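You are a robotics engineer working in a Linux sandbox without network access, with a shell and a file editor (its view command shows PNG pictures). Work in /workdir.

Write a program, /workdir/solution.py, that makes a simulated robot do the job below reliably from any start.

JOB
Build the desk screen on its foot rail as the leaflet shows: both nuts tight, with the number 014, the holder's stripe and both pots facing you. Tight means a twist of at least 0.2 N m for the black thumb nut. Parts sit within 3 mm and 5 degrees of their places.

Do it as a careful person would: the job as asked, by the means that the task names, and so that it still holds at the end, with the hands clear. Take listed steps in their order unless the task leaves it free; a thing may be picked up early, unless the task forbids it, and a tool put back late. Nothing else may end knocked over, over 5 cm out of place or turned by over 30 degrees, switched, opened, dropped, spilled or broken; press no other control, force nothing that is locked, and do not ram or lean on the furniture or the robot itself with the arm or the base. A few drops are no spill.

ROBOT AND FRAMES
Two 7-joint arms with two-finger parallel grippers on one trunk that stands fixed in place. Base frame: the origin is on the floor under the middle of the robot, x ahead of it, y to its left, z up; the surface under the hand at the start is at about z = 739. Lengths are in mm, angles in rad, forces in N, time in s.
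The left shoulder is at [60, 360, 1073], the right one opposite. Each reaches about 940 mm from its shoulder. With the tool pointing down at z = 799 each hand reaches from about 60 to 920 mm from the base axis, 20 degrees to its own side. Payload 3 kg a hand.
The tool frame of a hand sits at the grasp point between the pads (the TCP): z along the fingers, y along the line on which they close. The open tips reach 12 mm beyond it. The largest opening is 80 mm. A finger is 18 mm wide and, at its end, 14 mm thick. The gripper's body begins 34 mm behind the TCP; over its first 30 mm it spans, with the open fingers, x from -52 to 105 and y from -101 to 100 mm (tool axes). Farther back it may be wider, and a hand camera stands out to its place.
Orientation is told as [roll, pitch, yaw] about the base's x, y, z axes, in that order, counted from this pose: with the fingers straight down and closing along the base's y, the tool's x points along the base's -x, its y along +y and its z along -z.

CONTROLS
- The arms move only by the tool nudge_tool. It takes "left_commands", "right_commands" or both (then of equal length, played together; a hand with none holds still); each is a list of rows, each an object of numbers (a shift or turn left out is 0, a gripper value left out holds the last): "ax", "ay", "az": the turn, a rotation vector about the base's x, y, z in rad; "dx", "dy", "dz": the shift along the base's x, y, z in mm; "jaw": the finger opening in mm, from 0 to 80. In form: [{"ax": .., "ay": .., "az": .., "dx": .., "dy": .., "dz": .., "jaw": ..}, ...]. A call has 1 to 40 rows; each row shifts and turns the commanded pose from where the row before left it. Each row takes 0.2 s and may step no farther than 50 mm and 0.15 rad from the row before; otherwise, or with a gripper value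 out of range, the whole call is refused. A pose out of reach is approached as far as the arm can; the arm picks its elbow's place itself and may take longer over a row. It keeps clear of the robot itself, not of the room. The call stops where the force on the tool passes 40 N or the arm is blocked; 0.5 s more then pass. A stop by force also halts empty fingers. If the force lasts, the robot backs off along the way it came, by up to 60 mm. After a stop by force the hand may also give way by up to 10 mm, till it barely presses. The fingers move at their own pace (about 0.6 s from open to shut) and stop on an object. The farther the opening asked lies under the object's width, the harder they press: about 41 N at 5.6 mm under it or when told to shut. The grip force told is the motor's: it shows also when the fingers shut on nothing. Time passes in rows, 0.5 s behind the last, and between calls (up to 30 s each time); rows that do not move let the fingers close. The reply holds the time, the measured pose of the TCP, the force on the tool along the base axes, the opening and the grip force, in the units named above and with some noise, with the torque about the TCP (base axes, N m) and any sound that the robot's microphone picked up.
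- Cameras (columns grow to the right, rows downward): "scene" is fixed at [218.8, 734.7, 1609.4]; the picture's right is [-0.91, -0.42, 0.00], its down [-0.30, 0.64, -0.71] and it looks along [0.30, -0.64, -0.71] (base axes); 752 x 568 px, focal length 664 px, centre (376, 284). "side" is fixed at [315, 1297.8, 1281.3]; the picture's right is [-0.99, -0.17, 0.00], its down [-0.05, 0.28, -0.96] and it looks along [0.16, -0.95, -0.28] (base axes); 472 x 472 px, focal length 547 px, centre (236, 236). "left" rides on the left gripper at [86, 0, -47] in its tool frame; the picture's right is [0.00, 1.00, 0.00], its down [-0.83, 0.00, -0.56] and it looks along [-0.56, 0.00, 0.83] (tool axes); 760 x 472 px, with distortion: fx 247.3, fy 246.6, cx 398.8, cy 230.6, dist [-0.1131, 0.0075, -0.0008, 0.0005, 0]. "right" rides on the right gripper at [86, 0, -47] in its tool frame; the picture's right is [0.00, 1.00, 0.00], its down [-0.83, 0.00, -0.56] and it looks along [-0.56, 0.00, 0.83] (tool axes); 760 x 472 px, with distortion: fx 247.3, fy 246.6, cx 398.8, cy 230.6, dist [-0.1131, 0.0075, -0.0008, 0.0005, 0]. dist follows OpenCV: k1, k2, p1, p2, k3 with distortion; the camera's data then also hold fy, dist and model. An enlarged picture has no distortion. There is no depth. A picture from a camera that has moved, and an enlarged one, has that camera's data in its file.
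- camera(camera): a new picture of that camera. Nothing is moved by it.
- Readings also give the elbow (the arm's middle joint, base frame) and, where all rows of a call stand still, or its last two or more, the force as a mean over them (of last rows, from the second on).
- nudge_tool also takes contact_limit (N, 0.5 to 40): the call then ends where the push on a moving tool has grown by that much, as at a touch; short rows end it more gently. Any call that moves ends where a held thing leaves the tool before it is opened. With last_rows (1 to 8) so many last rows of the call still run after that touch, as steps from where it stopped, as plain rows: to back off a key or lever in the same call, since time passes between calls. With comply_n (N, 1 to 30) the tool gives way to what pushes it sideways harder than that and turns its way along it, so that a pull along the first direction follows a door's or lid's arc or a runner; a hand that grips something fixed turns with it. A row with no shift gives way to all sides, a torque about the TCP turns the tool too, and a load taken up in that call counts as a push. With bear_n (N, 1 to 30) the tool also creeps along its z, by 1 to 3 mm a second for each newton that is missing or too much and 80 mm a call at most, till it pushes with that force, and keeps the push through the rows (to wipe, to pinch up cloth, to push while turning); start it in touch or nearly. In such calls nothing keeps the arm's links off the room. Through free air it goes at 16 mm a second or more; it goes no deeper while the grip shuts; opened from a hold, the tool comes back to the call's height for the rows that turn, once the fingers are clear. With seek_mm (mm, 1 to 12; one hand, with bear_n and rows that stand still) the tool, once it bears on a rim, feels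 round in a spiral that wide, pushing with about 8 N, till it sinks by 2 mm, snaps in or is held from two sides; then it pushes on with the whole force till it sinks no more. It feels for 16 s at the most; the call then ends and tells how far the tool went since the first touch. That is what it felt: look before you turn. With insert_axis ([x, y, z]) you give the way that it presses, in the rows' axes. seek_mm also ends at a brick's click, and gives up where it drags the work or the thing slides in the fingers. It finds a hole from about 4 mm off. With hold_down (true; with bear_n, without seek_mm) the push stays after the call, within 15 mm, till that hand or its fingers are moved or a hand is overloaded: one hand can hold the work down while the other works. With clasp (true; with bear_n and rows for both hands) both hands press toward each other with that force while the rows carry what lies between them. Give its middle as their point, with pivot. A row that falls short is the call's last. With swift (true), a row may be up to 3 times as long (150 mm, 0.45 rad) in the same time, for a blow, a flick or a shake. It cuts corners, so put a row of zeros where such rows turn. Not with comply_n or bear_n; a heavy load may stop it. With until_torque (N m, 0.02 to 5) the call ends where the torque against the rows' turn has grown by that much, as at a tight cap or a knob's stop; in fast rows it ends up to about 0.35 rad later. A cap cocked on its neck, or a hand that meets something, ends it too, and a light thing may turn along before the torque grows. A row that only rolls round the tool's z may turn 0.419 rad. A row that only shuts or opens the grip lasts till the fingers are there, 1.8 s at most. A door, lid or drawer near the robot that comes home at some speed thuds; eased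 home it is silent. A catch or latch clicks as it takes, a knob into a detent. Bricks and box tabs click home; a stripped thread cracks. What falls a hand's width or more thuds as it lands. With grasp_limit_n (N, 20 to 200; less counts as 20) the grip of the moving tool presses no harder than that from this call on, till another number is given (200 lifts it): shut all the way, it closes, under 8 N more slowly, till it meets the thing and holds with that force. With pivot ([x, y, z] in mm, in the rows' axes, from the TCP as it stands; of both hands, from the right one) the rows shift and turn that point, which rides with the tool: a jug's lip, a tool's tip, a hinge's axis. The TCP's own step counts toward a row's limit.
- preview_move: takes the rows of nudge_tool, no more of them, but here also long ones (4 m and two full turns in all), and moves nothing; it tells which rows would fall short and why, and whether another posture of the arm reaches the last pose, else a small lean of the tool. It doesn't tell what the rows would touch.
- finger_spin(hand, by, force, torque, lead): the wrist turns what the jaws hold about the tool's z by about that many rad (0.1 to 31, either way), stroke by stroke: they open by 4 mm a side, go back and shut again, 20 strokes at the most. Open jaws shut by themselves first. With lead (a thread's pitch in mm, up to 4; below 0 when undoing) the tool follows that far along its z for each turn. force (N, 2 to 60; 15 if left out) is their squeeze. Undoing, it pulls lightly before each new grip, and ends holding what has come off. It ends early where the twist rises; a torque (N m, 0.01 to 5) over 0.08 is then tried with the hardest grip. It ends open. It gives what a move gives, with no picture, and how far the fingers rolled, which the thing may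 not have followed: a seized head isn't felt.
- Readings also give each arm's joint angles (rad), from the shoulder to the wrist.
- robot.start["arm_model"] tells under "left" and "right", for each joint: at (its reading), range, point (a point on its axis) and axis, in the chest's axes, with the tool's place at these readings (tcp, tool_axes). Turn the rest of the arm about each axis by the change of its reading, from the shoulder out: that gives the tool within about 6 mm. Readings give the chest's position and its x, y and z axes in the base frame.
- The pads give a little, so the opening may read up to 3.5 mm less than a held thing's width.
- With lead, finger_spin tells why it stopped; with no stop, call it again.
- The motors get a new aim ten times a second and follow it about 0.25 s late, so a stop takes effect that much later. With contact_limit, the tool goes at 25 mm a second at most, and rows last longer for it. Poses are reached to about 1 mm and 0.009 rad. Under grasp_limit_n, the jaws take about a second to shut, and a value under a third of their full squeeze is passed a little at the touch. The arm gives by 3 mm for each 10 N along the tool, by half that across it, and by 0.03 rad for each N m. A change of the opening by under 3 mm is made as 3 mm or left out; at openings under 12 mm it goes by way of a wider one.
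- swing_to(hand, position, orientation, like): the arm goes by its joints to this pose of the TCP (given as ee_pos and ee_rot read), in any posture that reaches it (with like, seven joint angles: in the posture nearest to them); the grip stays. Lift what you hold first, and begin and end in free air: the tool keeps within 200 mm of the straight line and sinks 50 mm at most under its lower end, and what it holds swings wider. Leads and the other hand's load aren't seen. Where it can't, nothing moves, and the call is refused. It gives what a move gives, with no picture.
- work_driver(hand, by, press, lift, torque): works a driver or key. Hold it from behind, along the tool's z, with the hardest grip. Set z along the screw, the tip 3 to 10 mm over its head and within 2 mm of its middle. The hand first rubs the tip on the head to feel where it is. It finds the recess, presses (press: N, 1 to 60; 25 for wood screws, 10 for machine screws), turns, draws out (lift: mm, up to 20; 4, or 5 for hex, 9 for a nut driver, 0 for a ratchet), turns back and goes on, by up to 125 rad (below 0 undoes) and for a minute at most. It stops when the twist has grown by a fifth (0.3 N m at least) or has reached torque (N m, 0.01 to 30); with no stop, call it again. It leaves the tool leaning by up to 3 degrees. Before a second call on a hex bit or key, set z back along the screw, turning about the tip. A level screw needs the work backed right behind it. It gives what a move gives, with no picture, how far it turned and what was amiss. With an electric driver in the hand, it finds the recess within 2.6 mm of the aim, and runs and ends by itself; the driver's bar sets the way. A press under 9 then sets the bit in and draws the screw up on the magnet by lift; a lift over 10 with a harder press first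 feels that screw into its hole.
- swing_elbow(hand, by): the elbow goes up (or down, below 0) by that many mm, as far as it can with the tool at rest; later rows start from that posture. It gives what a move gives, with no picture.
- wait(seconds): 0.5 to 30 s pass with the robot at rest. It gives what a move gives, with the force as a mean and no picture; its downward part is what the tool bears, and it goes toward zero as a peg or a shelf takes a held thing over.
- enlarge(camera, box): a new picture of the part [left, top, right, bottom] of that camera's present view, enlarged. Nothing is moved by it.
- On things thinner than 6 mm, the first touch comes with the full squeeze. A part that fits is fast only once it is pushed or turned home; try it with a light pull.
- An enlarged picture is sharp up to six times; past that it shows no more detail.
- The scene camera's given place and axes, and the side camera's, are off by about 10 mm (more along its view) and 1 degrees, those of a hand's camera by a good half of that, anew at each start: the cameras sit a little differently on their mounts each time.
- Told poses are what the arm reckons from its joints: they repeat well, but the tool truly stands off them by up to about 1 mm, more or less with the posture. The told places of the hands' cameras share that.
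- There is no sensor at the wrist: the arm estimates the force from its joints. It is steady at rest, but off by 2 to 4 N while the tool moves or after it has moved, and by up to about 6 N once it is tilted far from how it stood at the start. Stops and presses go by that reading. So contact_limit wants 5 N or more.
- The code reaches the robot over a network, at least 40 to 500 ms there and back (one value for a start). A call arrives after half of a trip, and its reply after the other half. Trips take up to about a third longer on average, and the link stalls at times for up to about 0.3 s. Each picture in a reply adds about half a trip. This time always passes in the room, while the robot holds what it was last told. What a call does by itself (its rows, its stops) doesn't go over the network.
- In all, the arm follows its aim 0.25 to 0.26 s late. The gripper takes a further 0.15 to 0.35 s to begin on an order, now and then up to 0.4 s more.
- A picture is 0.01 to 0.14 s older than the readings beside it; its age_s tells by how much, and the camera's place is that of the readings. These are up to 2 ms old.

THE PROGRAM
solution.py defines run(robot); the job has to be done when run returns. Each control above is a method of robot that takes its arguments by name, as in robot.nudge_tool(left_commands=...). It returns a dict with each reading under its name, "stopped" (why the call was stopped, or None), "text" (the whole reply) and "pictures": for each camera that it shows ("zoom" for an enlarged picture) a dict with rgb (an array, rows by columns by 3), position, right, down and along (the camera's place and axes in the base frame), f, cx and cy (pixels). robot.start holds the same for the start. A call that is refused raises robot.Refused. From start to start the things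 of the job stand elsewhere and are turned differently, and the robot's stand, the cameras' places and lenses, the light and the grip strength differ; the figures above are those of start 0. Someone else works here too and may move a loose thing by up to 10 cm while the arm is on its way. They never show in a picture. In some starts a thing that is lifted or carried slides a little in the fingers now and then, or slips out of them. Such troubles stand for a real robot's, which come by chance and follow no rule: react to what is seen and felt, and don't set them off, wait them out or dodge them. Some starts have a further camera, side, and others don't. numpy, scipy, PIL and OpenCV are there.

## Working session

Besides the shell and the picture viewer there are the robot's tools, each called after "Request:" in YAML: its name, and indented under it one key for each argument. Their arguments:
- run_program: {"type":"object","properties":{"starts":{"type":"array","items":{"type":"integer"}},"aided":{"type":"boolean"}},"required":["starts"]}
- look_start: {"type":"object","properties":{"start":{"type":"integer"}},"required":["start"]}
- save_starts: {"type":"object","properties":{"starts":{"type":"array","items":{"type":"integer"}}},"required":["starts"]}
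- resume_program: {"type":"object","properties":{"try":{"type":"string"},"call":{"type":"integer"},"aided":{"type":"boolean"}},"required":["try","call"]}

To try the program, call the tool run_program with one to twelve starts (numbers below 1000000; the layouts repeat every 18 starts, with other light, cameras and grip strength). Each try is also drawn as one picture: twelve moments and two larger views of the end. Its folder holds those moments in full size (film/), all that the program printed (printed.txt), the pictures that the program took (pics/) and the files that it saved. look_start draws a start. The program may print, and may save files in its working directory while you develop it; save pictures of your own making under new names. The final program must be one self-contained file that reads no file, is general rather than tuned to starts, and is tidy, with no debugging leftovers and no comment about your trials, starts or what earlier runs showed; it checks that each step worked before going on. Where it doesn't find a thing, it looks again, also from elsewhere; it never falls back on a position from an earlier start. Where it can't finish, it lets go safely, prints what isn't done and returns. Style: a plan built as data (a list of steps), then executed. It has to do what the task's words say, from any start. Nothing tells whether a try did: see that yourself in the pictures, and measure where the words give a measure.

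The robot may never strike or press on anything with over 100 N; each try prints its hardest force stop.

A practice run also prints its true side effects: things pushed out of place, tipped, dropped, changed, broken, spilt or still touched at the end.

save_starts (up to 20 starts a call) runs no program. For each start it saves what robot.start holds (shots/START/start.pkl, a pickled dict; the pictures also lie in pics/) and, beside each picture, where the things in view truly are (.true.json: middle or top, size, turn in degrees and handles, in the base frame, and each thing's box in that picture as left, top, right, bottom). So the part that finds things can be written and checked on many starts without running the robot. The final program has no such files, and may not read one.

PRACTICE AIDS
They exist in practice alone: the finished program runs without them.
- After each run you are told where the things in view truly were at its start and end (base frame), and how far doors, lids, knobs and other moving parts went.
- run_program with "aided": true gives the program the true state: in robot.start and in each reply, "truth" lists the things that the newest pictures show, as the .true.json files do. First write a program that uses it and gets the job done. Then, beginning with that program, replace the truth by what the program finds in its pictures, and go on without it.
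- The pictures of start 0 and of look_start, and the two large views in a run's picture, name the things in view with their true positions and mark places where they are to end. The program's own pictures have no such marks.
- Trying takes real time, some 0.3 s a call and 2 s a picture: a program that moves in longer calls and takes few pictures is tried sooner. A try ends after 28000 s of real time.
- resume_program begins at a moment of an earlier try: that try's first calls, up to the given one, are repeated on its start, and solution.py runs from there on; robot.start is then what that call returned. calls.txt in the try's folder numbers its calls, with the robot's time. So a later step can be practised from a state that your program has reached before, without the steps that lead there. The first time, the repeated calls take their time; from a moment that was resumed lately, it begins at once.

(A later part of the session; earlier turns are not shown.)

View /workdir/tmp/sc0.png

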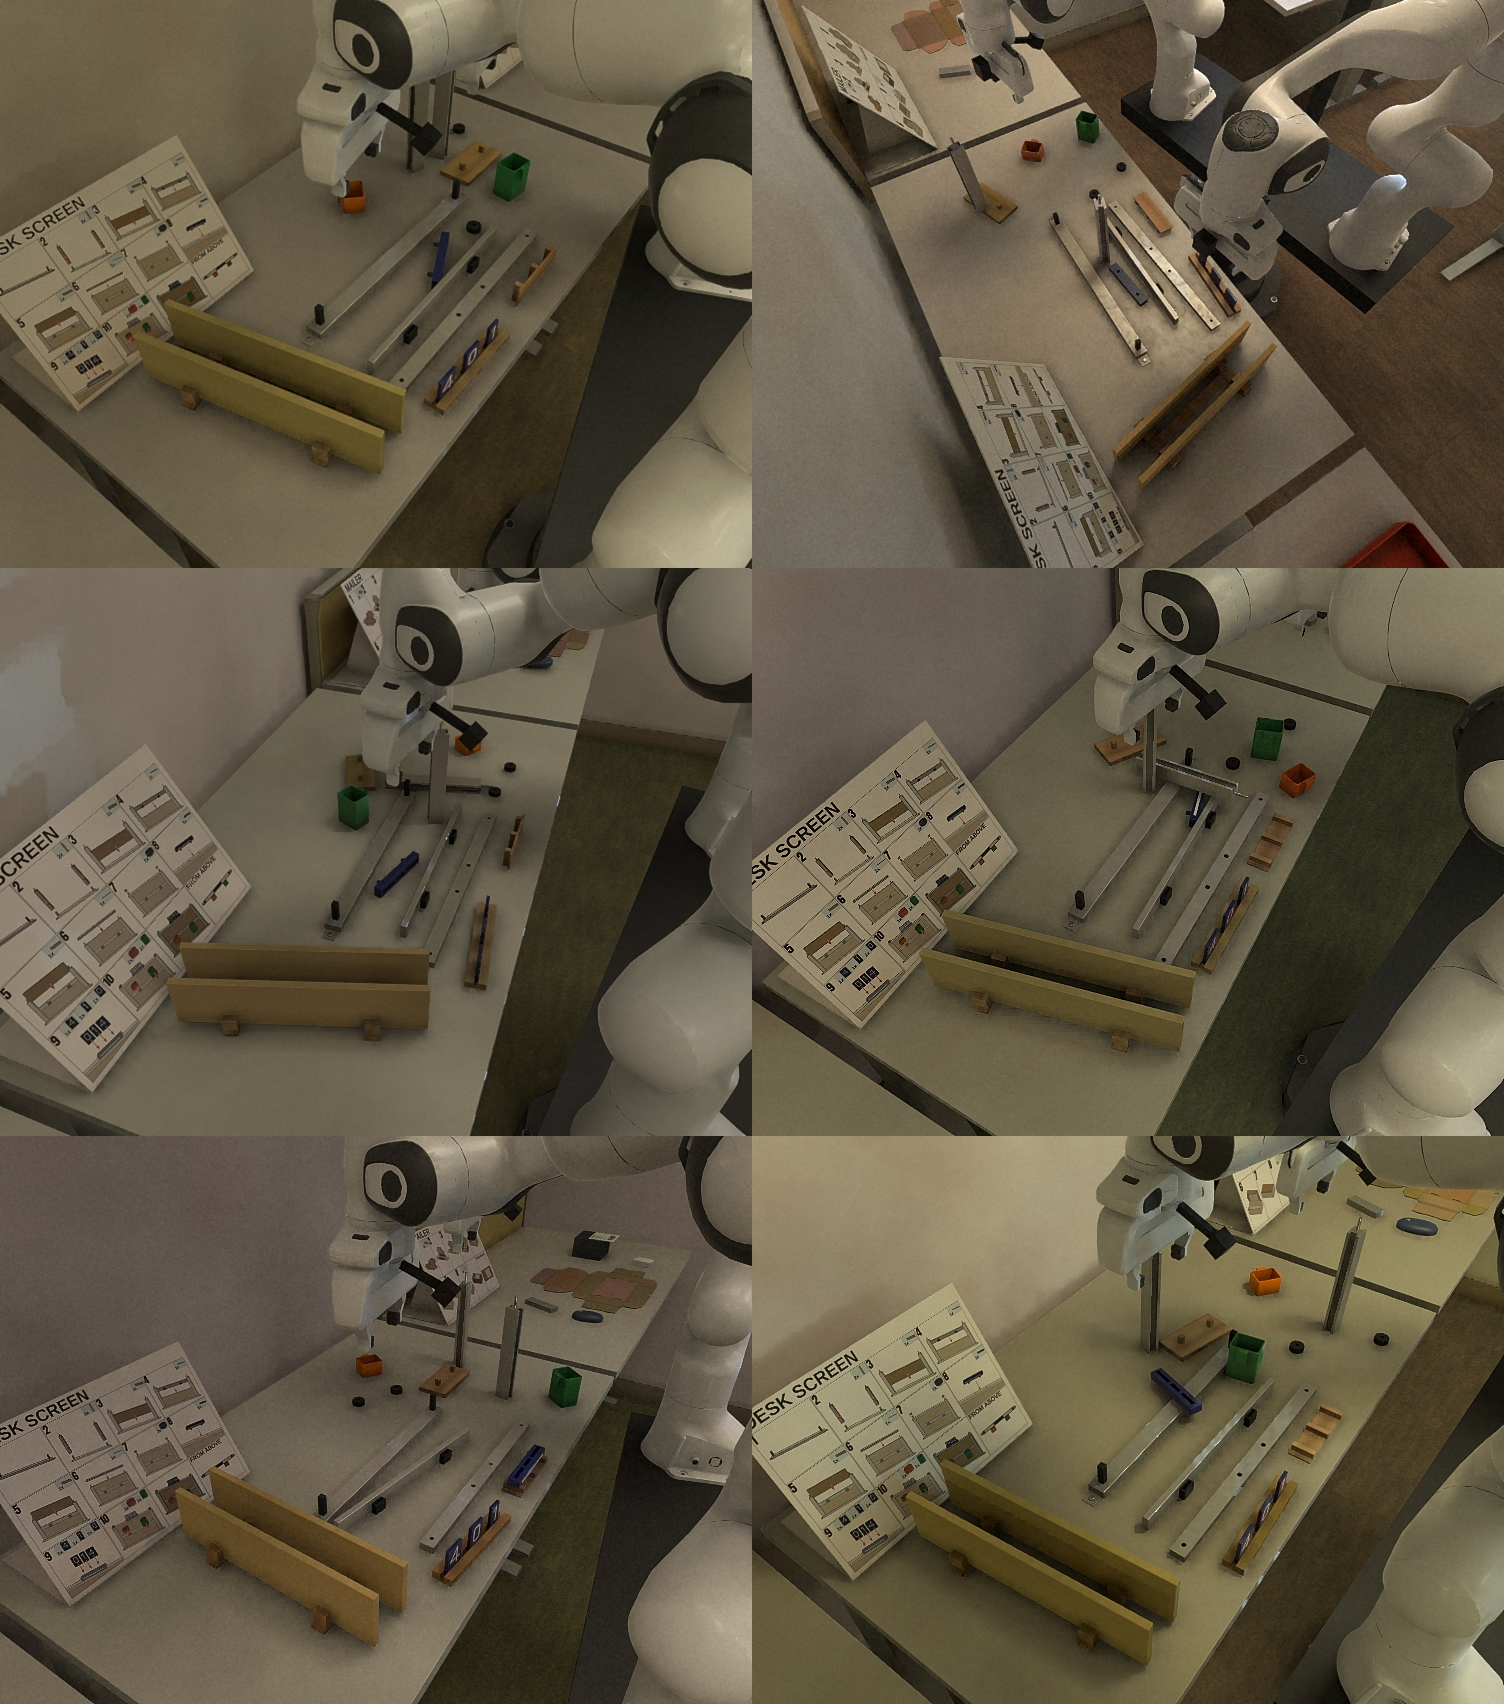

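View /workdir/tmp/sc1.png

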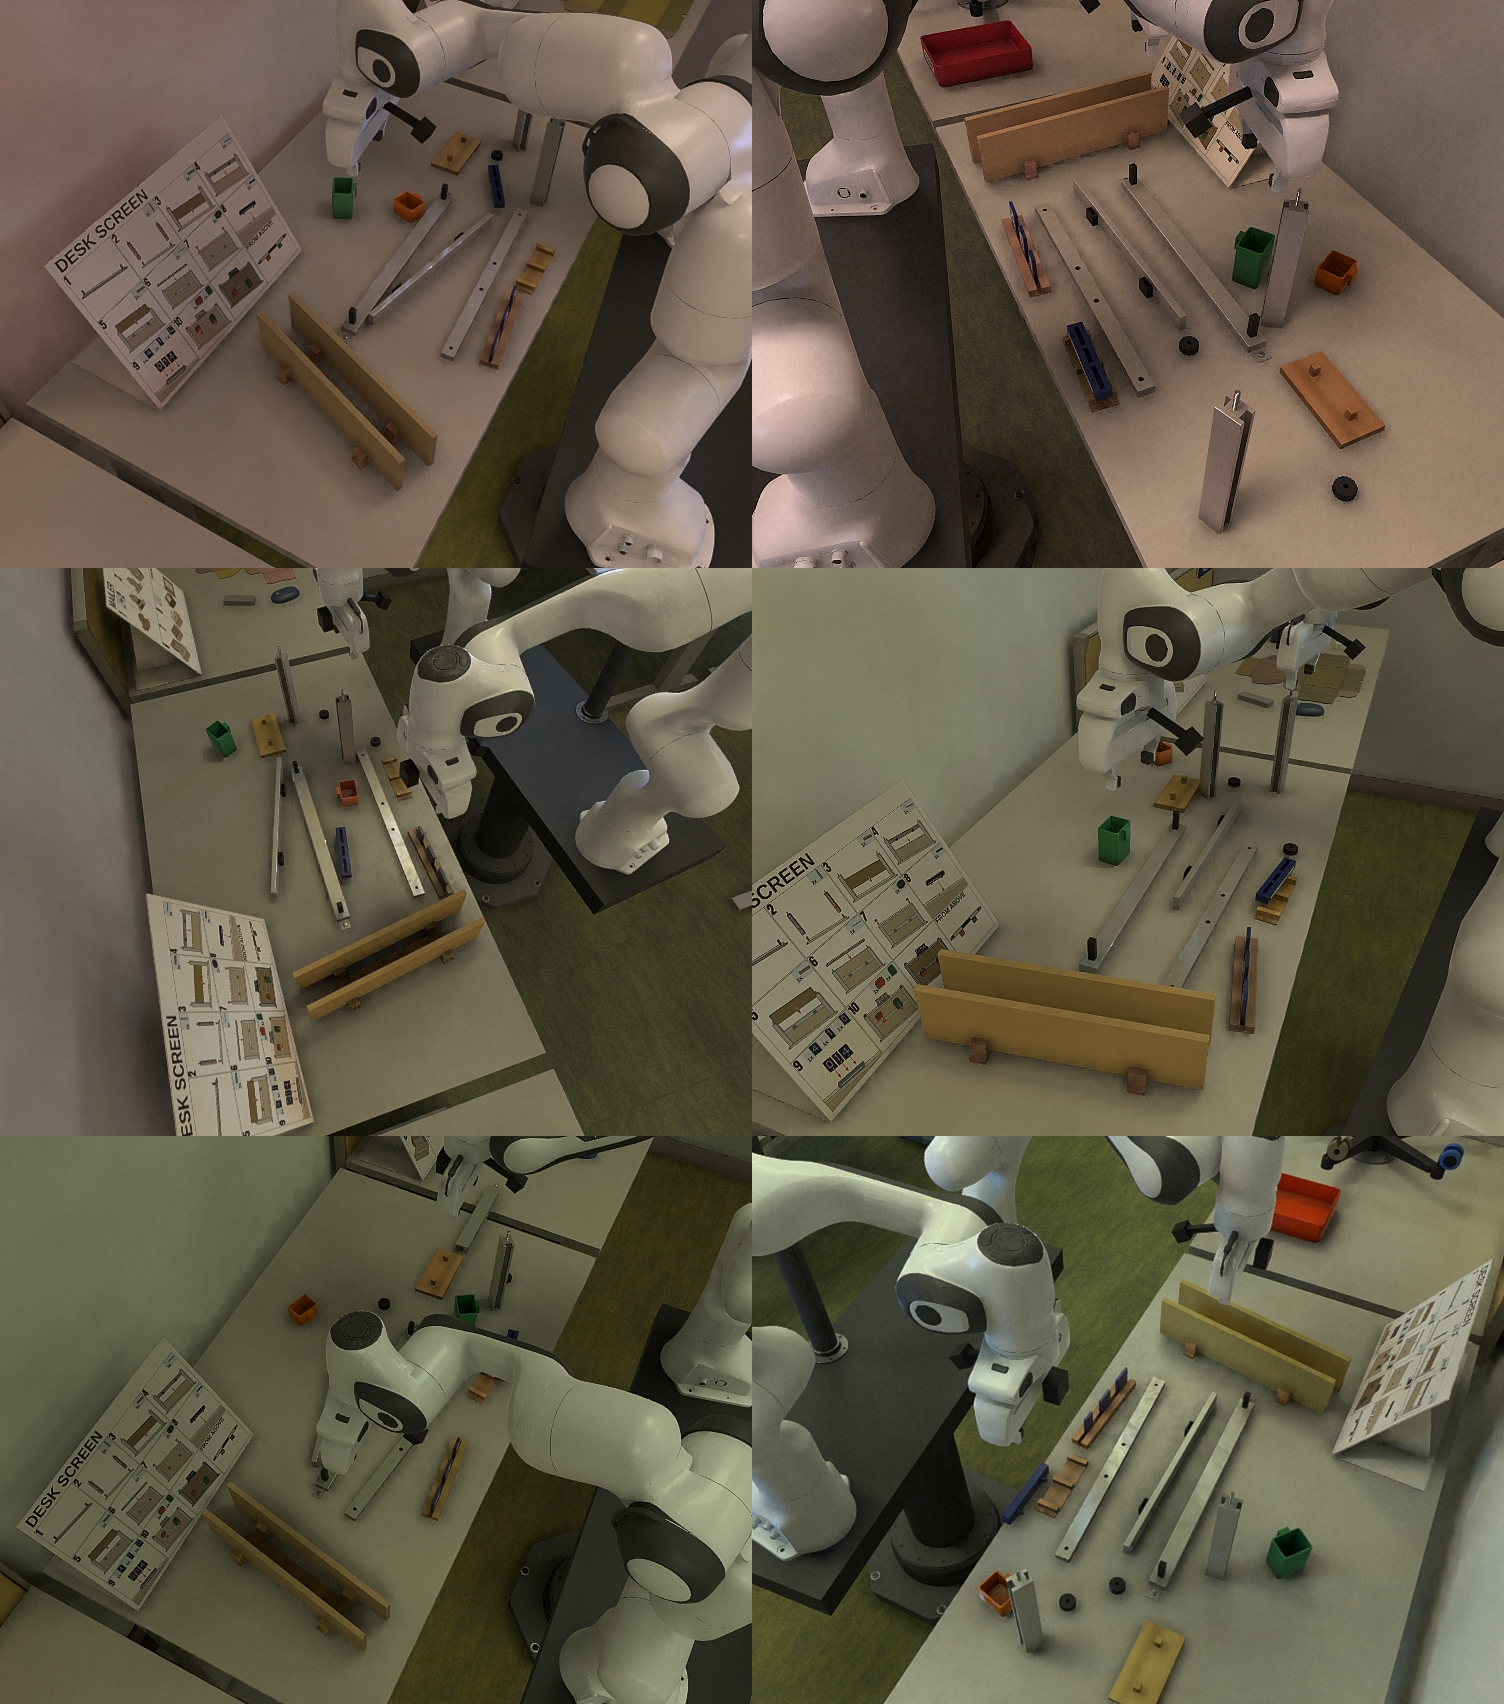

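View /workdir/tmp/sc2.png

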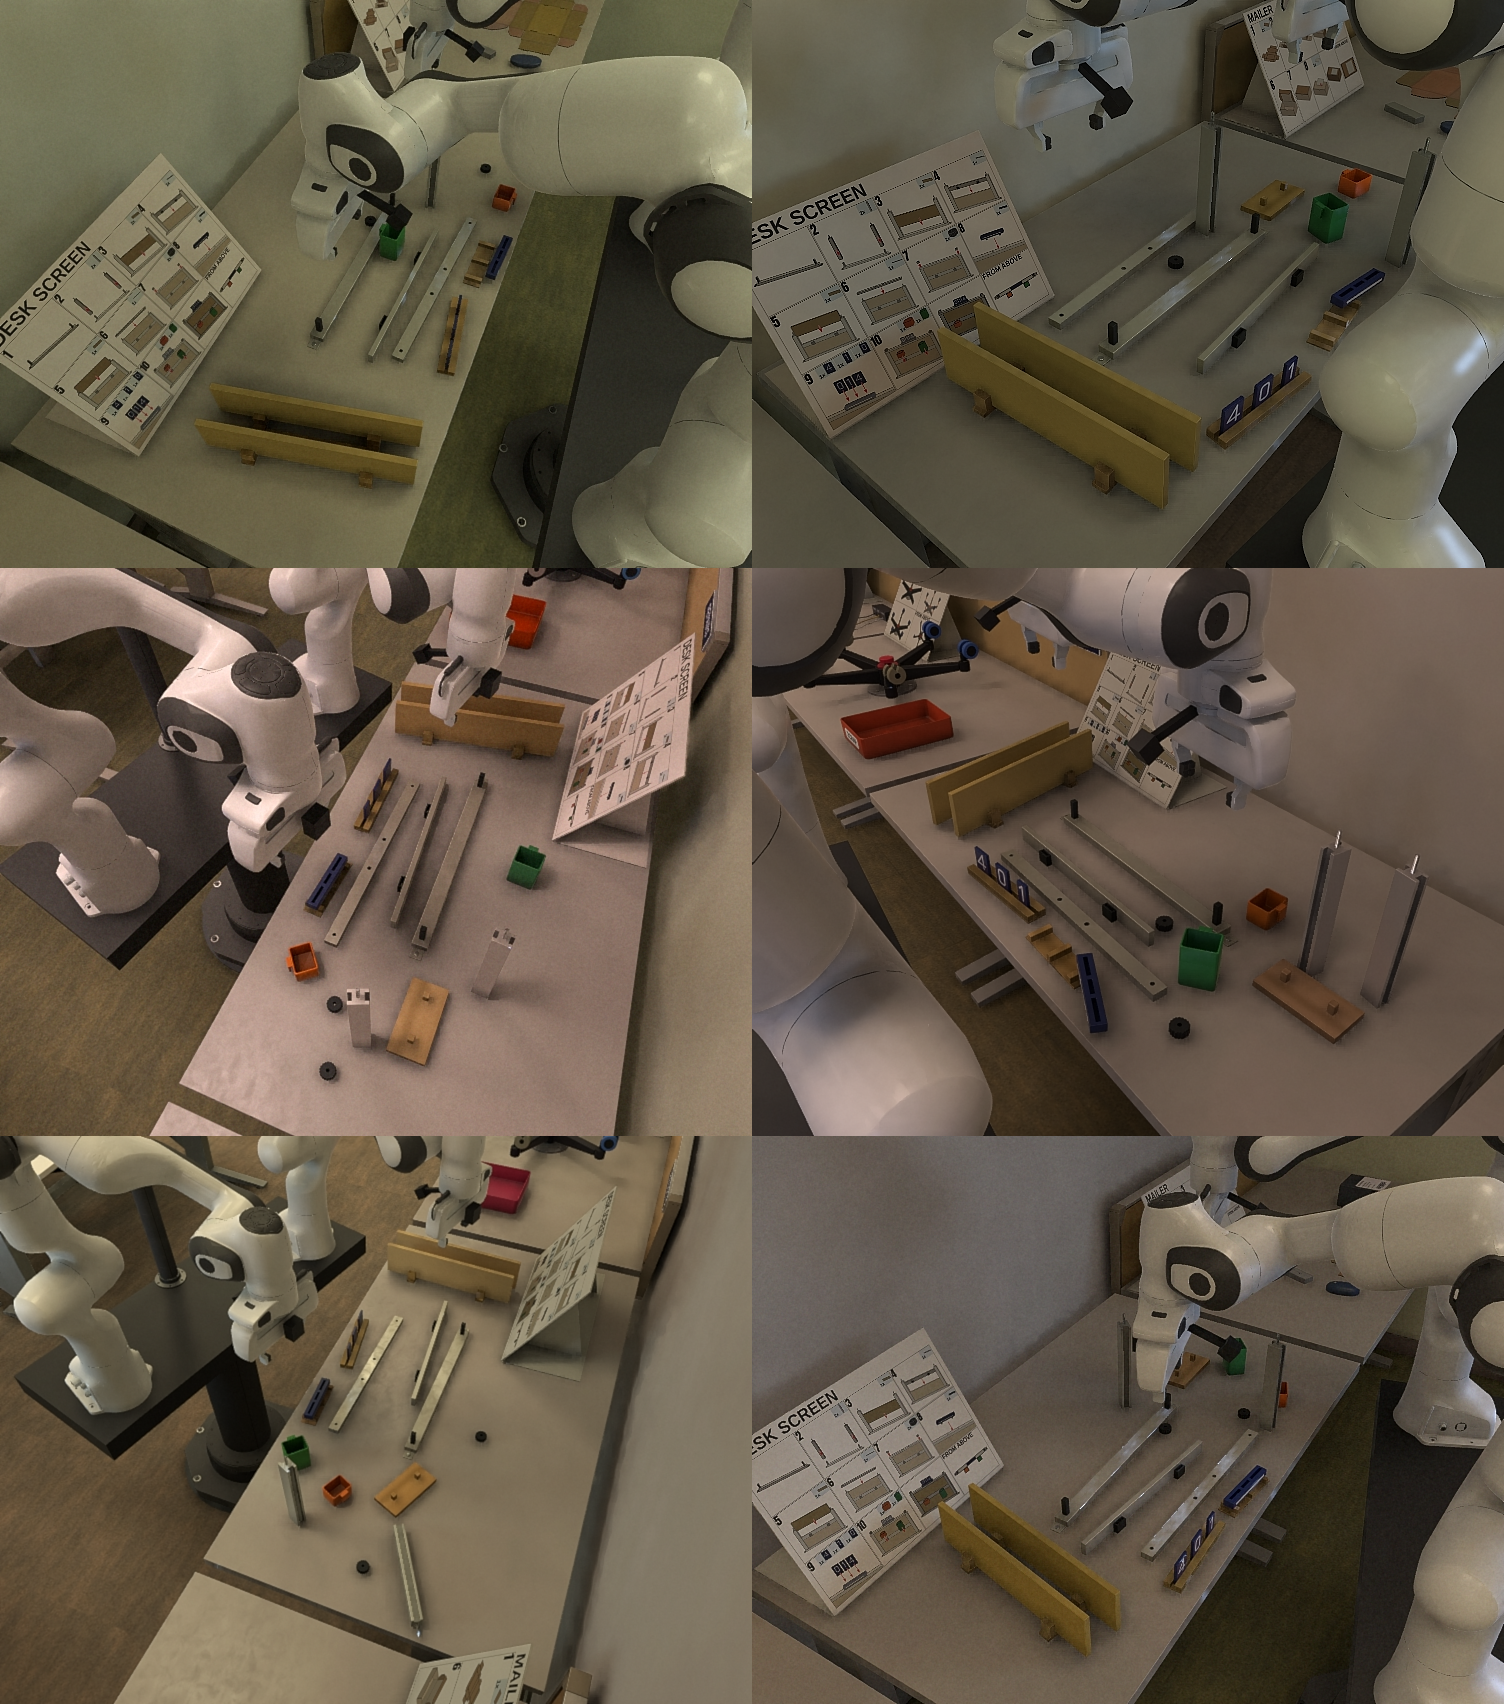

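```bash
cd /workdir; cat > solution.py <<'EOF'
import numpy as np, cv2, time
def run(robot):
    r = robot.enlarge(camera="scene", box=[30, 100, 320, 420])
    print(r["text"])
    for k, p in r["pictures"].items(): print(k, {a:(b.shape if a=='rgb' else b) for a,b in p.items()})
    for box in ([40,230,165,324],[110,190,235,284],[170,130,295,224],[190,190,315,284],[140,270,265,364],[90,310,215,404],[70,270,195,364]):
        r = robot.enlarge(camera="scene", box=box)
    r = robot.camera(camera="left")
    print(r["text"])
    print(r.keys())
    print([m for m in dir(robot) if not m.startswith('_')])
EOF
```

```text
(no output)
```

Request:
run_program:
  starts: [6]
  aided: true

```text
start 6: the program ran to its end; ended at 1 s after 9 calls; force stops 0; side effects: none; picture: runs/002_start6/film.png
truly, at the start (base frame, mm): grooved post middle [352.0, -284.0, 863.0], turned -7.0 degrees; grooved post middle [443.0, -450.0, 863.0], turned 128.0 degrees; cloth panel middle [538.0, 380.0, 798.0], turned -27.0 degrees; cloth panel middle [508.0, 321.0, 798.0], turned -27.0 degrees; pocket rail middle [493.0, -4.0, 760.0], turned 71.0 degrees; green pen cup middle [720.0, -88.0, 781.0], turned 112.0 degrees; orange clip caddy middle [593.0, -140.0, 763.0], turned 158.0 degrees; top rail middle [383.0, -21.0, 752.0], turned -92.0 degrees; blue number holder middle [447.0, -277.0, 758.0], turned -66.0 degrees; figure zero tile middle [321.0, 87.0, 774.0], turned -88.0 degrees; figure one tile middle [322.0, 30.0, 774.0], turned -88.0 degrees; figure four tile middle [319.0, 149.0, 774.0], turned -88.0 degrees; black thumb nut middle [479.0, -389.0, 753.0], turned -5.0 degrees; black thumb nut middle [378.0, -466.0, 753.0], turned 84.0 degrees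; post board middle [567.0, -364.0, 760.0], turned -96.0 degrees; desk screen leaflet middle [871.0, 262.0, 883.0], turned -96.0 degrees
truly, at the end (base frame, mm): grooved post middle [352.0, -284.0, 863.0], turned -7.0 degrees; grooved post middle [443.0, -450.0, 863.0], turned 128.0 degrees; cloth panel middle [538.0, 380.0, 798.0], turned -27.0 degrees; cloth panel middle [508.0, 321.0, 798.0], turned -27.0 degrees; pocket rail middle [493.0, -4.0, 760.0], turned 71.0 degrees; green pen cup middle [720.0, -88.0, 781.0], turned 112.0 degrees; orange clip caddy middle [593.0, -140.0, 763.0], turned 158.0 degrees; top rail middle [383.0, -21.0, 752.0], turned -92.0 degrees; blue number holder middle [447.0, -277.0, 758.0], turned -66.0 degrees; figure zero tile middle [321.0, 87.0, 774.0], turned -88.0 degrees; figure one tile middle [322.0, 30.0, 774.0], turned -88.0 degrees; figure four tile middle [319.0, 149.0, 774.0], turned -88.0 degrees; black thumb nut middle [479.0, -389.0, 753.0], turned -5.0 degrees; black thumb nut middle [378.0, -466.0, 753.0], turned 84.0 degrees; post board middle [567.0, -364.0, 760.0], turned -96.0 degrees; desk screen leaflet middle [871.0, 262.0, 883.0], turned -96.0 degrees
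1.77 times; it has an f, cx and cy of its own
zoom {'position': array([ 200.7, 1000.3, 1868.5]), 'right': array([-0.9138, -0.4061,  0.    ]), 'down': array([-0.3035,  0.6829, -0.6645]), 'along': array([ 0.2698, -0.6072, -0.7473]), 'f': 1385.0, 'cx': 667.4, 'cy': 326.6, 'age_s': 0.109, 'rgb': (568, 752, 3)}
taken
dict_keys(['stopped', 'text', 'taken', 'truth', 'pictures'])
['Refused', 'start']
```

Request:
save_starts:
  starts: [18,19,20,21,22,23,36,37,38,39,54,55,1000,1001]

```text
shots/18: start.pkl, pics/000_scene.true.json, pics/000_right.true.json, pics/000_left.true.json, pics/000_side.true.json
shots/19: start.pkl, pics/000_scene.true.json, pics/000_right.true.json, pics/000_left.true.json, pics/000_side.true.json
shots/20: start.pkl, pics/000_scene.true.json, pics/000_right.true.json, pics/000_left.true.json, pics/000_side.true.json
shots/21: start.pkl, pics/000_scene.true.json, pics/000_right.true.json, pics/000_left.true.json, pics/000_side.true.json
shots/22: start.pkl, pics/000_scene.true.json, pics/000_right.true.json, pics/000_left.true.json, pics/000_side.true.json
shots/23: start.pkl, pics/000_scene.true.json, pics/000_right.true.json, pics/000_left.true.json, pics/000_side.true.json
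shots/36: start.pkl, pics/000_scene.true.json, pics/000_right.true.json, pics/000_left.true.json, pics/000_side.true.json
shots/37: start.pkl, pics/000_scene.true.json, pics/000_right.true.json, pics/000_left.true.json, pics/000_side.true.json
shots/38: start.pkl, pics/000_scene.true.json, pics/000_right.true.json, pics/000_left.true.json, pics/000_side.true.json
shots/39: start.pkl, pics/000_scene.true.json, pics/000_right.true.json, pics/000_left.true.json, pics/000_side.true.json
shots/54: start.pkl, pics/000_scene.true.json, pics/000_right.true.json, pics/000_left.true.json, pics/000_side.true.json
shots/55: start.pkl, pics/000_scene.true.json, pics/000_right.true.json, pics/000_left.true.json, pics/000_side.true.json
shots/1000: start.pkl, pics/000_scene.true.json, pics/000_right.true.json, pics/000_left.true.json, pics/000_side.true.json
shots/1001: start.pkl, pics/000_scene.true.json, pics/000_right.true.json, pics/000_left.true.json, pics/000_side.true.json
```

```bash
cd /workdir; ls runs/002_start6 runs/002_start6/*/; cat runs/002_start6/printed.txt | head -30; cat runs/002_start6/calls.txt; python3 -c "
import json
for s in [0,18,36,54,1,19,37,55,2,20,38]:
    d=json.load(open(f'shots/{s}/pics/000_scene.true.json'))
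    print('---',s)
    for t in d['things']:
        if t['name'] in ('grooved post','blue number holder','pocket rail'): print(t['name'][:18].ljust(18),t['centre'],t['size'],t['yaw'],t['tilt'],t['foot_top_z'])
"
```

```text
runs/002_start6:
calls.txt
film
film.png
pics
printed.txt
solution.py

runs/002_start6/film/:
00_0s.png
01_0s.png
02_0s.png
03_0s.png
04_0s.png
05_0s.png
06_1s.png
07_1s.png
08_1s.png
09_1s.png
10_1s.png
11_1s.png

runs/002_start6/pics/:
000_left.json
000_left.png
000_right.json
000_right.png
000_scene.json
000_scene.png
000_side.json
000_side.png
001_zoom.json
001_zoom.png
002_zoom.json
002_zoom.png
003_zoom.json
003_zoom.png
004_zoom.json
004_zoom.png
005_zoom.json
005_zoom.png
006_zoom.json
006_zoom.png
007_zoom.json
007_zoom.png
008_zoom.json
008_zoom.png
009_left.json
009_left.png
1.77 times; it has an f, cx and cy of its own
zoom {'position': array([ 200.7, 1000.3, 1868.5]), 'right': array([-0.9138, -0.4061,  0.    ]), 'down': array([-0.3035,  0.6829, -0.6645]), 'along': array([ 0.2698, -0.6072, -0.7473]), 'f': 1385.0, 'cx': 667.4, 'cy': 326.6, 'age_s': 0.109, 'rgb': (568, 752, 3)}
taken
dict_keys(['stopped', 'text', 'taken', 'truth', 'pictures'])
['Refused', 'start']
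1 0.1 s enlarge
2 0.1 s enlarge
3 0.2 s enlarge
4 0.3 s enlarge
5 0.4 s enlarge
6 0.5 s enlarge
7 0.6 s enlarge
8 0.7 s enlarge
9 0.8 s camera
--- 0
grooved post       [614.0, -480.0, 871.0] [34.0, 25.0, 263.0] 180.0 0 [739.0, 1002.0]
grooved post       [644.0, -410.0, 871.0] [34.0, 25.0, 263.0] 63.0 0 [739.0, 1002.0]
pocket rail        [448.0, -55.0, 755.0] [414.0, 24.0, 32.0] -101.0 0 [739.0, 771.0]
blue number holder [487.0, -142.0, 752.0] [140.0, 25.0, 29.0] -76.0 90 [739.0, 765.0]
--- 18
grooved post       [614.0, -480.0, 871.0] [34.0, 25.0, 263.0] 180.0 0 [739.0, 1002.0]
grooved post       [644.0, -410.0, 871.0] [34.0, 25.0, 263.0] 63.0 0 [739.0, 1002.0]
pocket rail        [448.0, -55.0, 755.0] [414.0, 24.0, 32.0] -101.0 0 [739.0, 771.0]
blue number holder [487.0, -142.0, 752.0] [140.0, 25.0, 29.0] -76.0 90 [739.0, 765.0]
--- 36
grooved post       [614.0, -480.0, 871.0] [34.0, 25.0, 263.0] 180.0 0 [739.0, 1002.0]
grooved post       [644.0, -410.0, 871.0] [34.0, 25.0, 263.0] 63.0 0 [739.0, 1002.0]
pocket rail        [448.0, -55.0, 755.0] [414.0, 24.0, 32.0] -101.0 0 [739.0, 771.0]
blue number holder [487.0, -142.0, 752.0] [140.0, 25.0, 29.0] -76.0 90 [739.0, 765.0]
--- 54
grooved post       [614.0, -480.0, 871.0] [34.0, 25.0, 263.0] 180.0 0 [739.0, 1002.0]
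grooved post       [644.0, -410.0, 871.0] [34.0, 25.0, 263.0] 63.0 0 [739.0, 1002.0]
pocket rail        [448.0, -55.0, 755.0] [414.0, 24.0, 32.0] -101.0 0 [739.0, 771.0]
blue number holder [487.0, -142.0, 752.0] [140.0, 25.0, 29.0] -76.0 90 [739.0, 765.0]
--- 1
grooved post       [591.0, -45.0, 868.0] [32.0, 24.0, 251.0] -119.0 0 [743.0, 994.0]
grooved post       [750.0, -389.0, 881.0] [32.0, 24.0, 251.0] 3.0 0 [755.0, 1006.0]
pocket rail        [540.0, 20.0, 758.0] [396.0, 23.0, 30.0] -100.0 0 [743.0, 773.0]
blue number holder [598.0, 58.0, 756.0] [134.0, 24.0, 27.0] -94.0 180 [743.0, 770.0]
--- 19
grooved post       [591.0, -45.0, 868.0] [32.0, 24.0, 251.0] -119.0 0 [743.0, 994.0]
grooved post       [750.0, -389.0, 881.0] [32.0, 24.0, 251.0] 3.0 0 [755.0, 1006.0]
pocket rail        [540.0, 20.0, 758.0] [396.0, 23.0, 30.0] -100.0 0 [743.0, 773.0]
blue number holder [598.0, 58.0, 756.0] [134.0, 24.0, 27.0] -94.0 180 [743.0, 770.0]
--- 37
grooved post       [591.0, -45.0, 868.0] [32.0, 24.0, 251.0] -119.0 0 [743.0, 994.0]
grooved post       [750.0, -389.0, 881.0] [32.0, 24.0, 251.0] 3.0 0 [755.0, 1006.0]
pocket rail        [540.0, 20.0, 758.0] [396.0, 23.0, 30.0] -100.0 0 [743.0, 773.0]
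blue number holder [598.0, 58.0, 756.0] [134.0, 24.0, 27.0] -94.0 180 [743.0, 770.0]
--- 55
grooved post       [591.0, -45.0, 868.0] [32.0, 24.0, 251.0] -119.0 0 [743.0, 994.0]
grooved post       [750.0, -389.0, 881.0] [32.0, 24.0, 251.0] 3.0 0 [755.0, 1006.0]
pocket rail        [540.0, 20.0, 758.0] [396.0, 23.0, 30.0] -100.0 0 [743.0, 773.0]
blue number holder [598.0, 58.0, 756.0] [134.0, 24.0, 27.0] -94.0 180 [743.0, 770.0]
--- 2
grooved post       [568.0, -117.0, 854.0] [30.0, 22.0, 229.0] -146.0 0 [740.0, 969.0]
grooved post       [614.0, -224.0, 751.0] [30.0, 22.0, 229.0] -66.0 90 [740.0, 762.0]
pocket rail        [498.0, 16.0, 753.0] [361.0, 21.0, 28.0] -80.0 0 [740.0, 767.0]
blue number holder [555.0, 72.0, 751.0] [122.0, 22.0, 25.0] -96.0 90 [740.0, 762.0]
--- 20
grooved post       [568.0, -117.0, 854.0] [30.0, 22.0, 229.0] -146.0 0 [740.0, 969.0]
grooved post       [614.0, -225.0, 751.0] [30.0, 22.0, 229.0] -66.0 90 [740.0, 762.0]
pocket rail        [498.0, 16.0, 753.0] [361.0, 21.0, 28.0] -80.0 0 [740.0, 767.0]
blue number holder [555.0, 72.0, 751.0] [122.0, 22.0, 25.0] -96.0 90 [740.0, 762.0]
--- 38
grooved post       [568.0, -117.0, 854.0] [30.0, 22.0, 229.0] -146.0 0 [740.0, 969.0]
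grooved post       [614.0, -224.0, 751.0] [30.0, 22.0, 229.0] -66.0 90 [740.0, 762.0]
pocket rail        [498.0, 16.0, 753.0] [361.0, 21.0, 28.0] -80.0 0 [740.0, 767.0]
blue number holder [555.0, 72.0, 751.0] [122.0, 22.0, 25.0] -96.0 90 [740.0, 762.0]
```

View /workdir/runs/002_start6/pics/001_zoom.png

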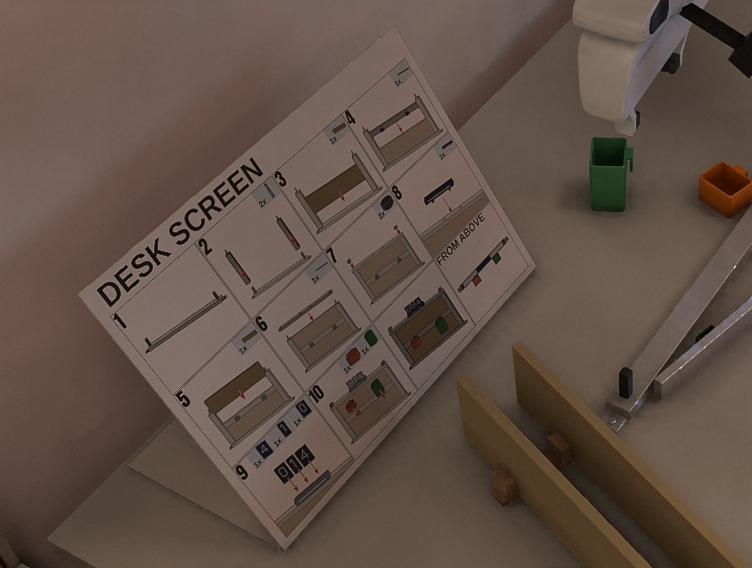

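View /workdir/runs/002_start6/film.png

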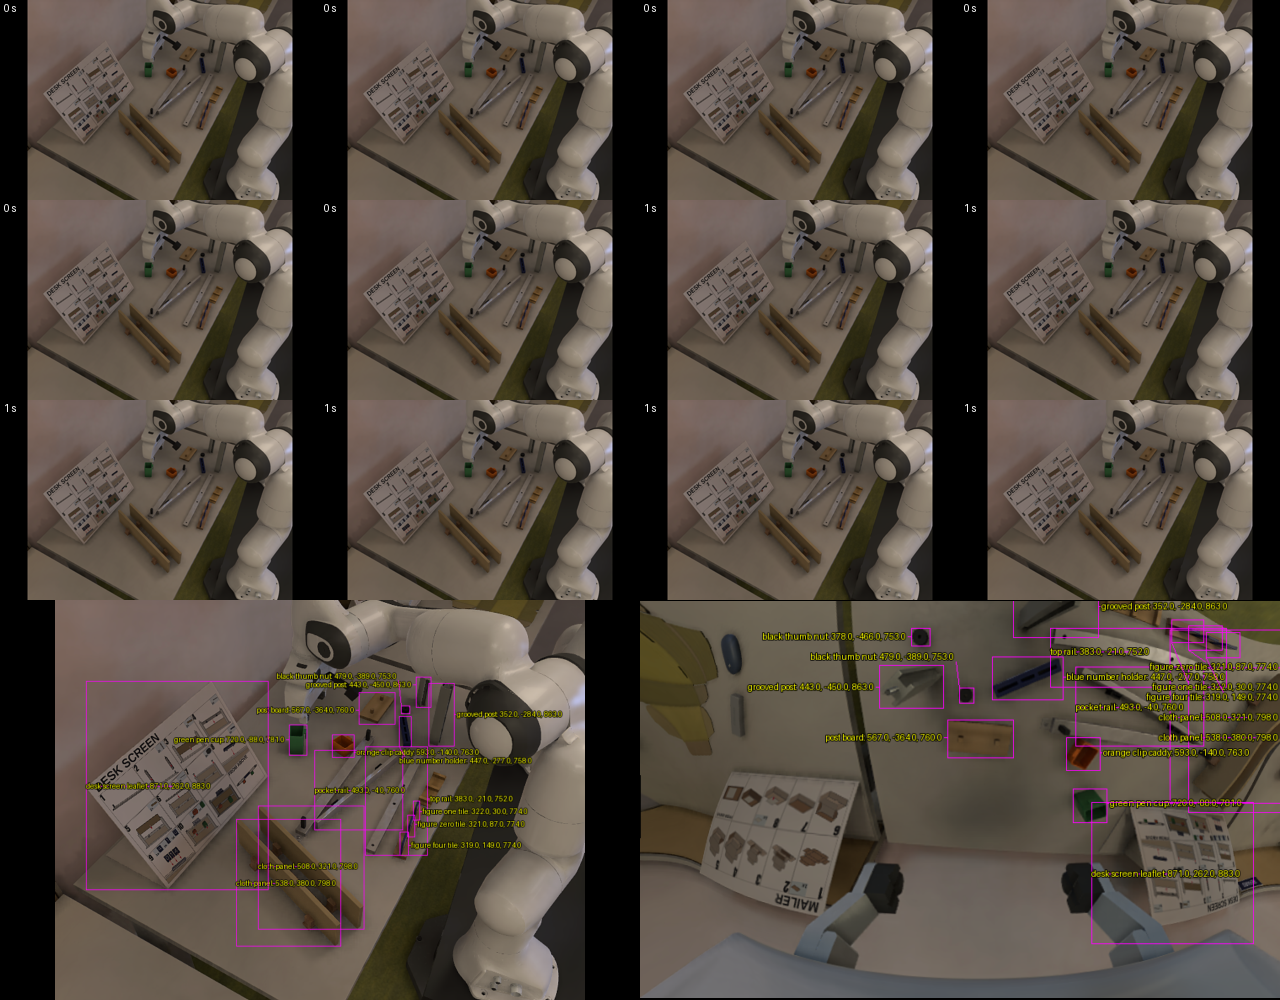

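```bash
mkdir -p /workdir/dev; cd /workdir; cat > dev/base0.py <<'EOF'
import numpy as np, cv2, time, pickle
from scipy.spatial.transform import Rotation as Rot
R0 = np.diag([-1., 1., -1.])
def rot(rpy): return Rot.from_euler('xyz', rpy).as_matrix() @ R0
def rpy_of(R): return Rot.from_matrix(R @ R0).as_euler('xyz')
class B:
    def __init__(s, robot):
        s.r = robot; s.last = robot.start
        s.p = {h: np.array(robot.start[h+'_ee_pos']) for h in ('left','right')}
        s.R = {h: rot(robot.start[h+'_ee_rot']) for h in ('left','right')}
    def meas(s, h): return np.array(s.last[h+'_ee_pos']), rot(s.last[h+'_ee_rot'])
    def go(s, h, p=None, rpy=None, R=None, jaw=None, step=45, hold=0, **kw):
        p0, Ra = s.p[h], s.R[h]
        p = p0 if p is None else np.array(p, float)
        R = rot(rpy) if rpy is not None else (Ra if R is None else R)
        w = Rot.from_matrix(R @ Ra.T).as_rotvec(); d = p - p0
        n = max(1, int(np.ceil(max(np.linalg.norm(d)/step, np.linalg.norm(w)/0.14))))
        row = dict(zip(('dx','dy','dz','ax','ay','az'), map(float, np.r_[d, w]/n)))
        if jaw is not None: row['jaw'] = jaw
        rows = [row]*n + [{'dx':0.}]*hold
        for i in range(0, len(rows), 40):
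            s.last = s.r.nudge_tool(**{h+'_commands': rows[i:i+40]}, **kw)
            if s.last['stopped']: break
        if s.last['stopped']:
            print('STOP', s.last['stopped']); s.p[h], s.R[h] = s.meas(h)
        else: s.p[h], s.R[h] = p, R
        return s.last
EOF
cat dev/base0.py > solution.py; cat >> solution.py <<'EOF'
def run(robot):
    b = B(robot)
    r = b.go('left', [680, 262, 1050], [0,-0.3,-0.1])
    print(r['text'], r.keys(), r.get('pictures',{}).keys())
    robot.camera(camera='left')
    for box in ([190,60,610,400],[200,100,410,230],[390,100,600,230],[200,200,410,330],[390,200,600,330]):
        robot.enlarge(camera='left', box=box)
EOF
```

```text
(no output)
```

Request:
run_program:
  starts: [6]
  aided: true

```text
start 6: the program ran to its end; ended at 2 s after 7 calls; force stops 0; side effects: none; picture: runs/004_start6/film.png
truly, at the start (base frame, mm): grooved post middle [352.0, -284.0, 863.0], turned -7.0 degrees; grooved post middle [443.0, -450.0, 863.0], turned 128.0 degrees; cloth panel middle [538.0, 380.0, 798.0], turned -27.0 degrees; cloth panel middle [508.0, 321.0, 798.0], turned -27.0 degrees; pocket rail middle [493.0, -4.0, 760.0], turned 71.0 degrees; green pen cup middle [720.0, -88.0, 781.0], turned 112.0 degrees; orange clip caddy middle [593.0, -140.0, 763.0], turned 158.0 degrees; top rail middle [383.0, -21.0, 752.0], turned -92.0 degrees; blue number holder middle [447.0, -277.0, 758.0], turned -66.0 degrees; figure zero tile middle [321.0, 87.0, 774.0], turned -88.0 degrees; figure one tile middle [322.0, 30.0, 774.0], turned -88.0 degrees; figure four tile middle [319.0, 149.0, 774.0], turned -88.0 degrees; black thumb nut middle [479.0, -389.0, 753.0], turned -5.0 degrees; black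 thumb nut middle [378.0, -466.0, 753.0], turned 84.0 degrees; post board middle [567.0, -364.0, 760.0], turned -96.0 degrees; desk screen leaflet middle [871.0, 262.0, 883.0], turned -96.0 degrees
truly, at the end (base frame, mm): grooved post middle [352.0, -284.0, 863.0], turned -7.0 degrees; grooved post middle [443.0, -450.0, 863.0], turned 128.0 degrees; cloth panel middle [538.0, 380.0, 798.0], turned -27.0 degrees; cloth panel middle [508.0, 321.0, 798.0], turned -27.0 degrees; pocket rail middle [493.0, -4.0, 760.0], turned 71.0 degrees; green pen cup middle [720.0, -88.0, 781.0], turned 112.0 degrees; orange clip caddy middle [593.0, -140.0, 763.0], turned 158.0 degrees; top rail middle [383.0, -21.0, 752.0], turned -92.0 degrees; blue number holder middle [447.0, -277.0, 758.0], turned -66.0 degrees; figure zero tile middle [321.0, 87.0, 774.0], turned -88.0 degrees; figure one tile middle [322.0, 30.0, 774.0], turned -88.0 degrees; figure four tile middle [319.0, 149.0, 774.0], turned -88.0 degrees; black thumb nut middle [479.0, -389.0, 753.0], turned -5.0 degrees; black thumb nut middle [378.0, -466.0, 753.0], turned 84.0 degrees; desk screen leaflet middle [871.0, 262.0, 883.0], turned -96.0 degrees; panel stand middle [523.0, 351.0, 761.0], turned -117.0 degrees
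t: 1.6
left_ee_pos: [680.6, 262.1, 1050.9]
left_ee_rot: [0.0, -0.297, -0.105]
left_ft_force: [-0.9, -0.4, 1.4]
left_torque: [0.13, -0.38, -0.06]
left_gripper_width: 80.0
left_grip_force: 0.0
left_joint angles: [0.192, 0.127, -0.035, 2.054, -0.017, 0.663, 0.066]
left_elbow: [180.0, 339.0, 1375.9]
right_ee_pos: [505.8, -364.9, 1135.5]
right_ee_rot: [0.0, 0.0, 0.0]
right_ft_force: [-0.9, -0.7, -0.2]
right_torque: [0.06, -0.04, -0.03]
right_gripper_width: 80.0
right_grip_force: 0.2
right_joint angles: [0.002, -0.349, -0.01, 2.274, -0.003, 1.216, -0.009]
right_elbow: [29.0, -360.9, 1397.9]
left joints allow a turn about the tool's z of: [3.665, -1.92]
chest position: [-0.2, 0.0, 1073.0]
chest axes: [[1.0, 0.0, 0.0001], [0.0, 1.0, 0.0002], [-0.0001, -0.0002, 1.0]] dict_keys(['stopped', 'text', 't', 'left_ee_pos', 'left_ee_rot', 'left_ft_force', 'left_torque', 'left_gripper_width', 'left_grip_force', 'left_joint angles', 'left_elbow', 'right_ee_pos', 'right_ee_rot', 'right_ft_force', 'right_torque', 'right_gripper_width', 'right_grip_force', 'right_joint angles', 'right_elbow', "left joints allow a turn about the tool's z of", 'chest position', 'chest axes', 'truth', 'pictures']) dict_keys([])
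```

```bash
cd /workdir; cat > dev/mont.py <<'EOF'
import cv2, numpy as np, sys
def mont(ims, cols, out, scale=1.0, gain=1.0, labels=None):
    ims=[cv2.imread(i) if isinstance(i,str) else i for i in ims]
    ims=[cv2.cvtColor(i,cv2.COLOR_GRAY2BGR) if i.ndim==2 else i for i in ims]
    ims=[cv2.resize(i,None,fx=scale,fy=scale,interpolation=cv2.INTER_AREA if scale<1 else cv2.INTER_CUBIC) for i in ims]
    h=max(i.shape[0] for i in ims); w=max(i.shape[1] for i in ims)
    rows=(len(ims)+cols-1)//cols
    M=np.zeros((rows*h,cols*w,3),np.uint8)
    for k,i in enumerate(ims):
        y,x=k//cols*h,k%cols*w
        M[y:y+i.shape[0],x:x+i.shape[1]]=np.clip(i.astype(np.float32)*gain,0,255)
        if labels: cv2.putText(M,str(labels[k]),(x+4,y+16),0,0.5,(0,255,255),1)
    cv2.imwrite(out,M)
if __name__=='__main__':
    import os
    mont(sys.argv[5:],int(sys.argv[2]),sys.argv[1],float(sys.argv[3]),float(sys.argv[4]),[os.path.basename(f)[:-4] for f in sys.argv[5:]])
EOF
python3 dev/mont.py tmp/a.png 2 1 1.5 runs/004_start6/pics/00[1-6]*.png
```

```text
(no output)
```

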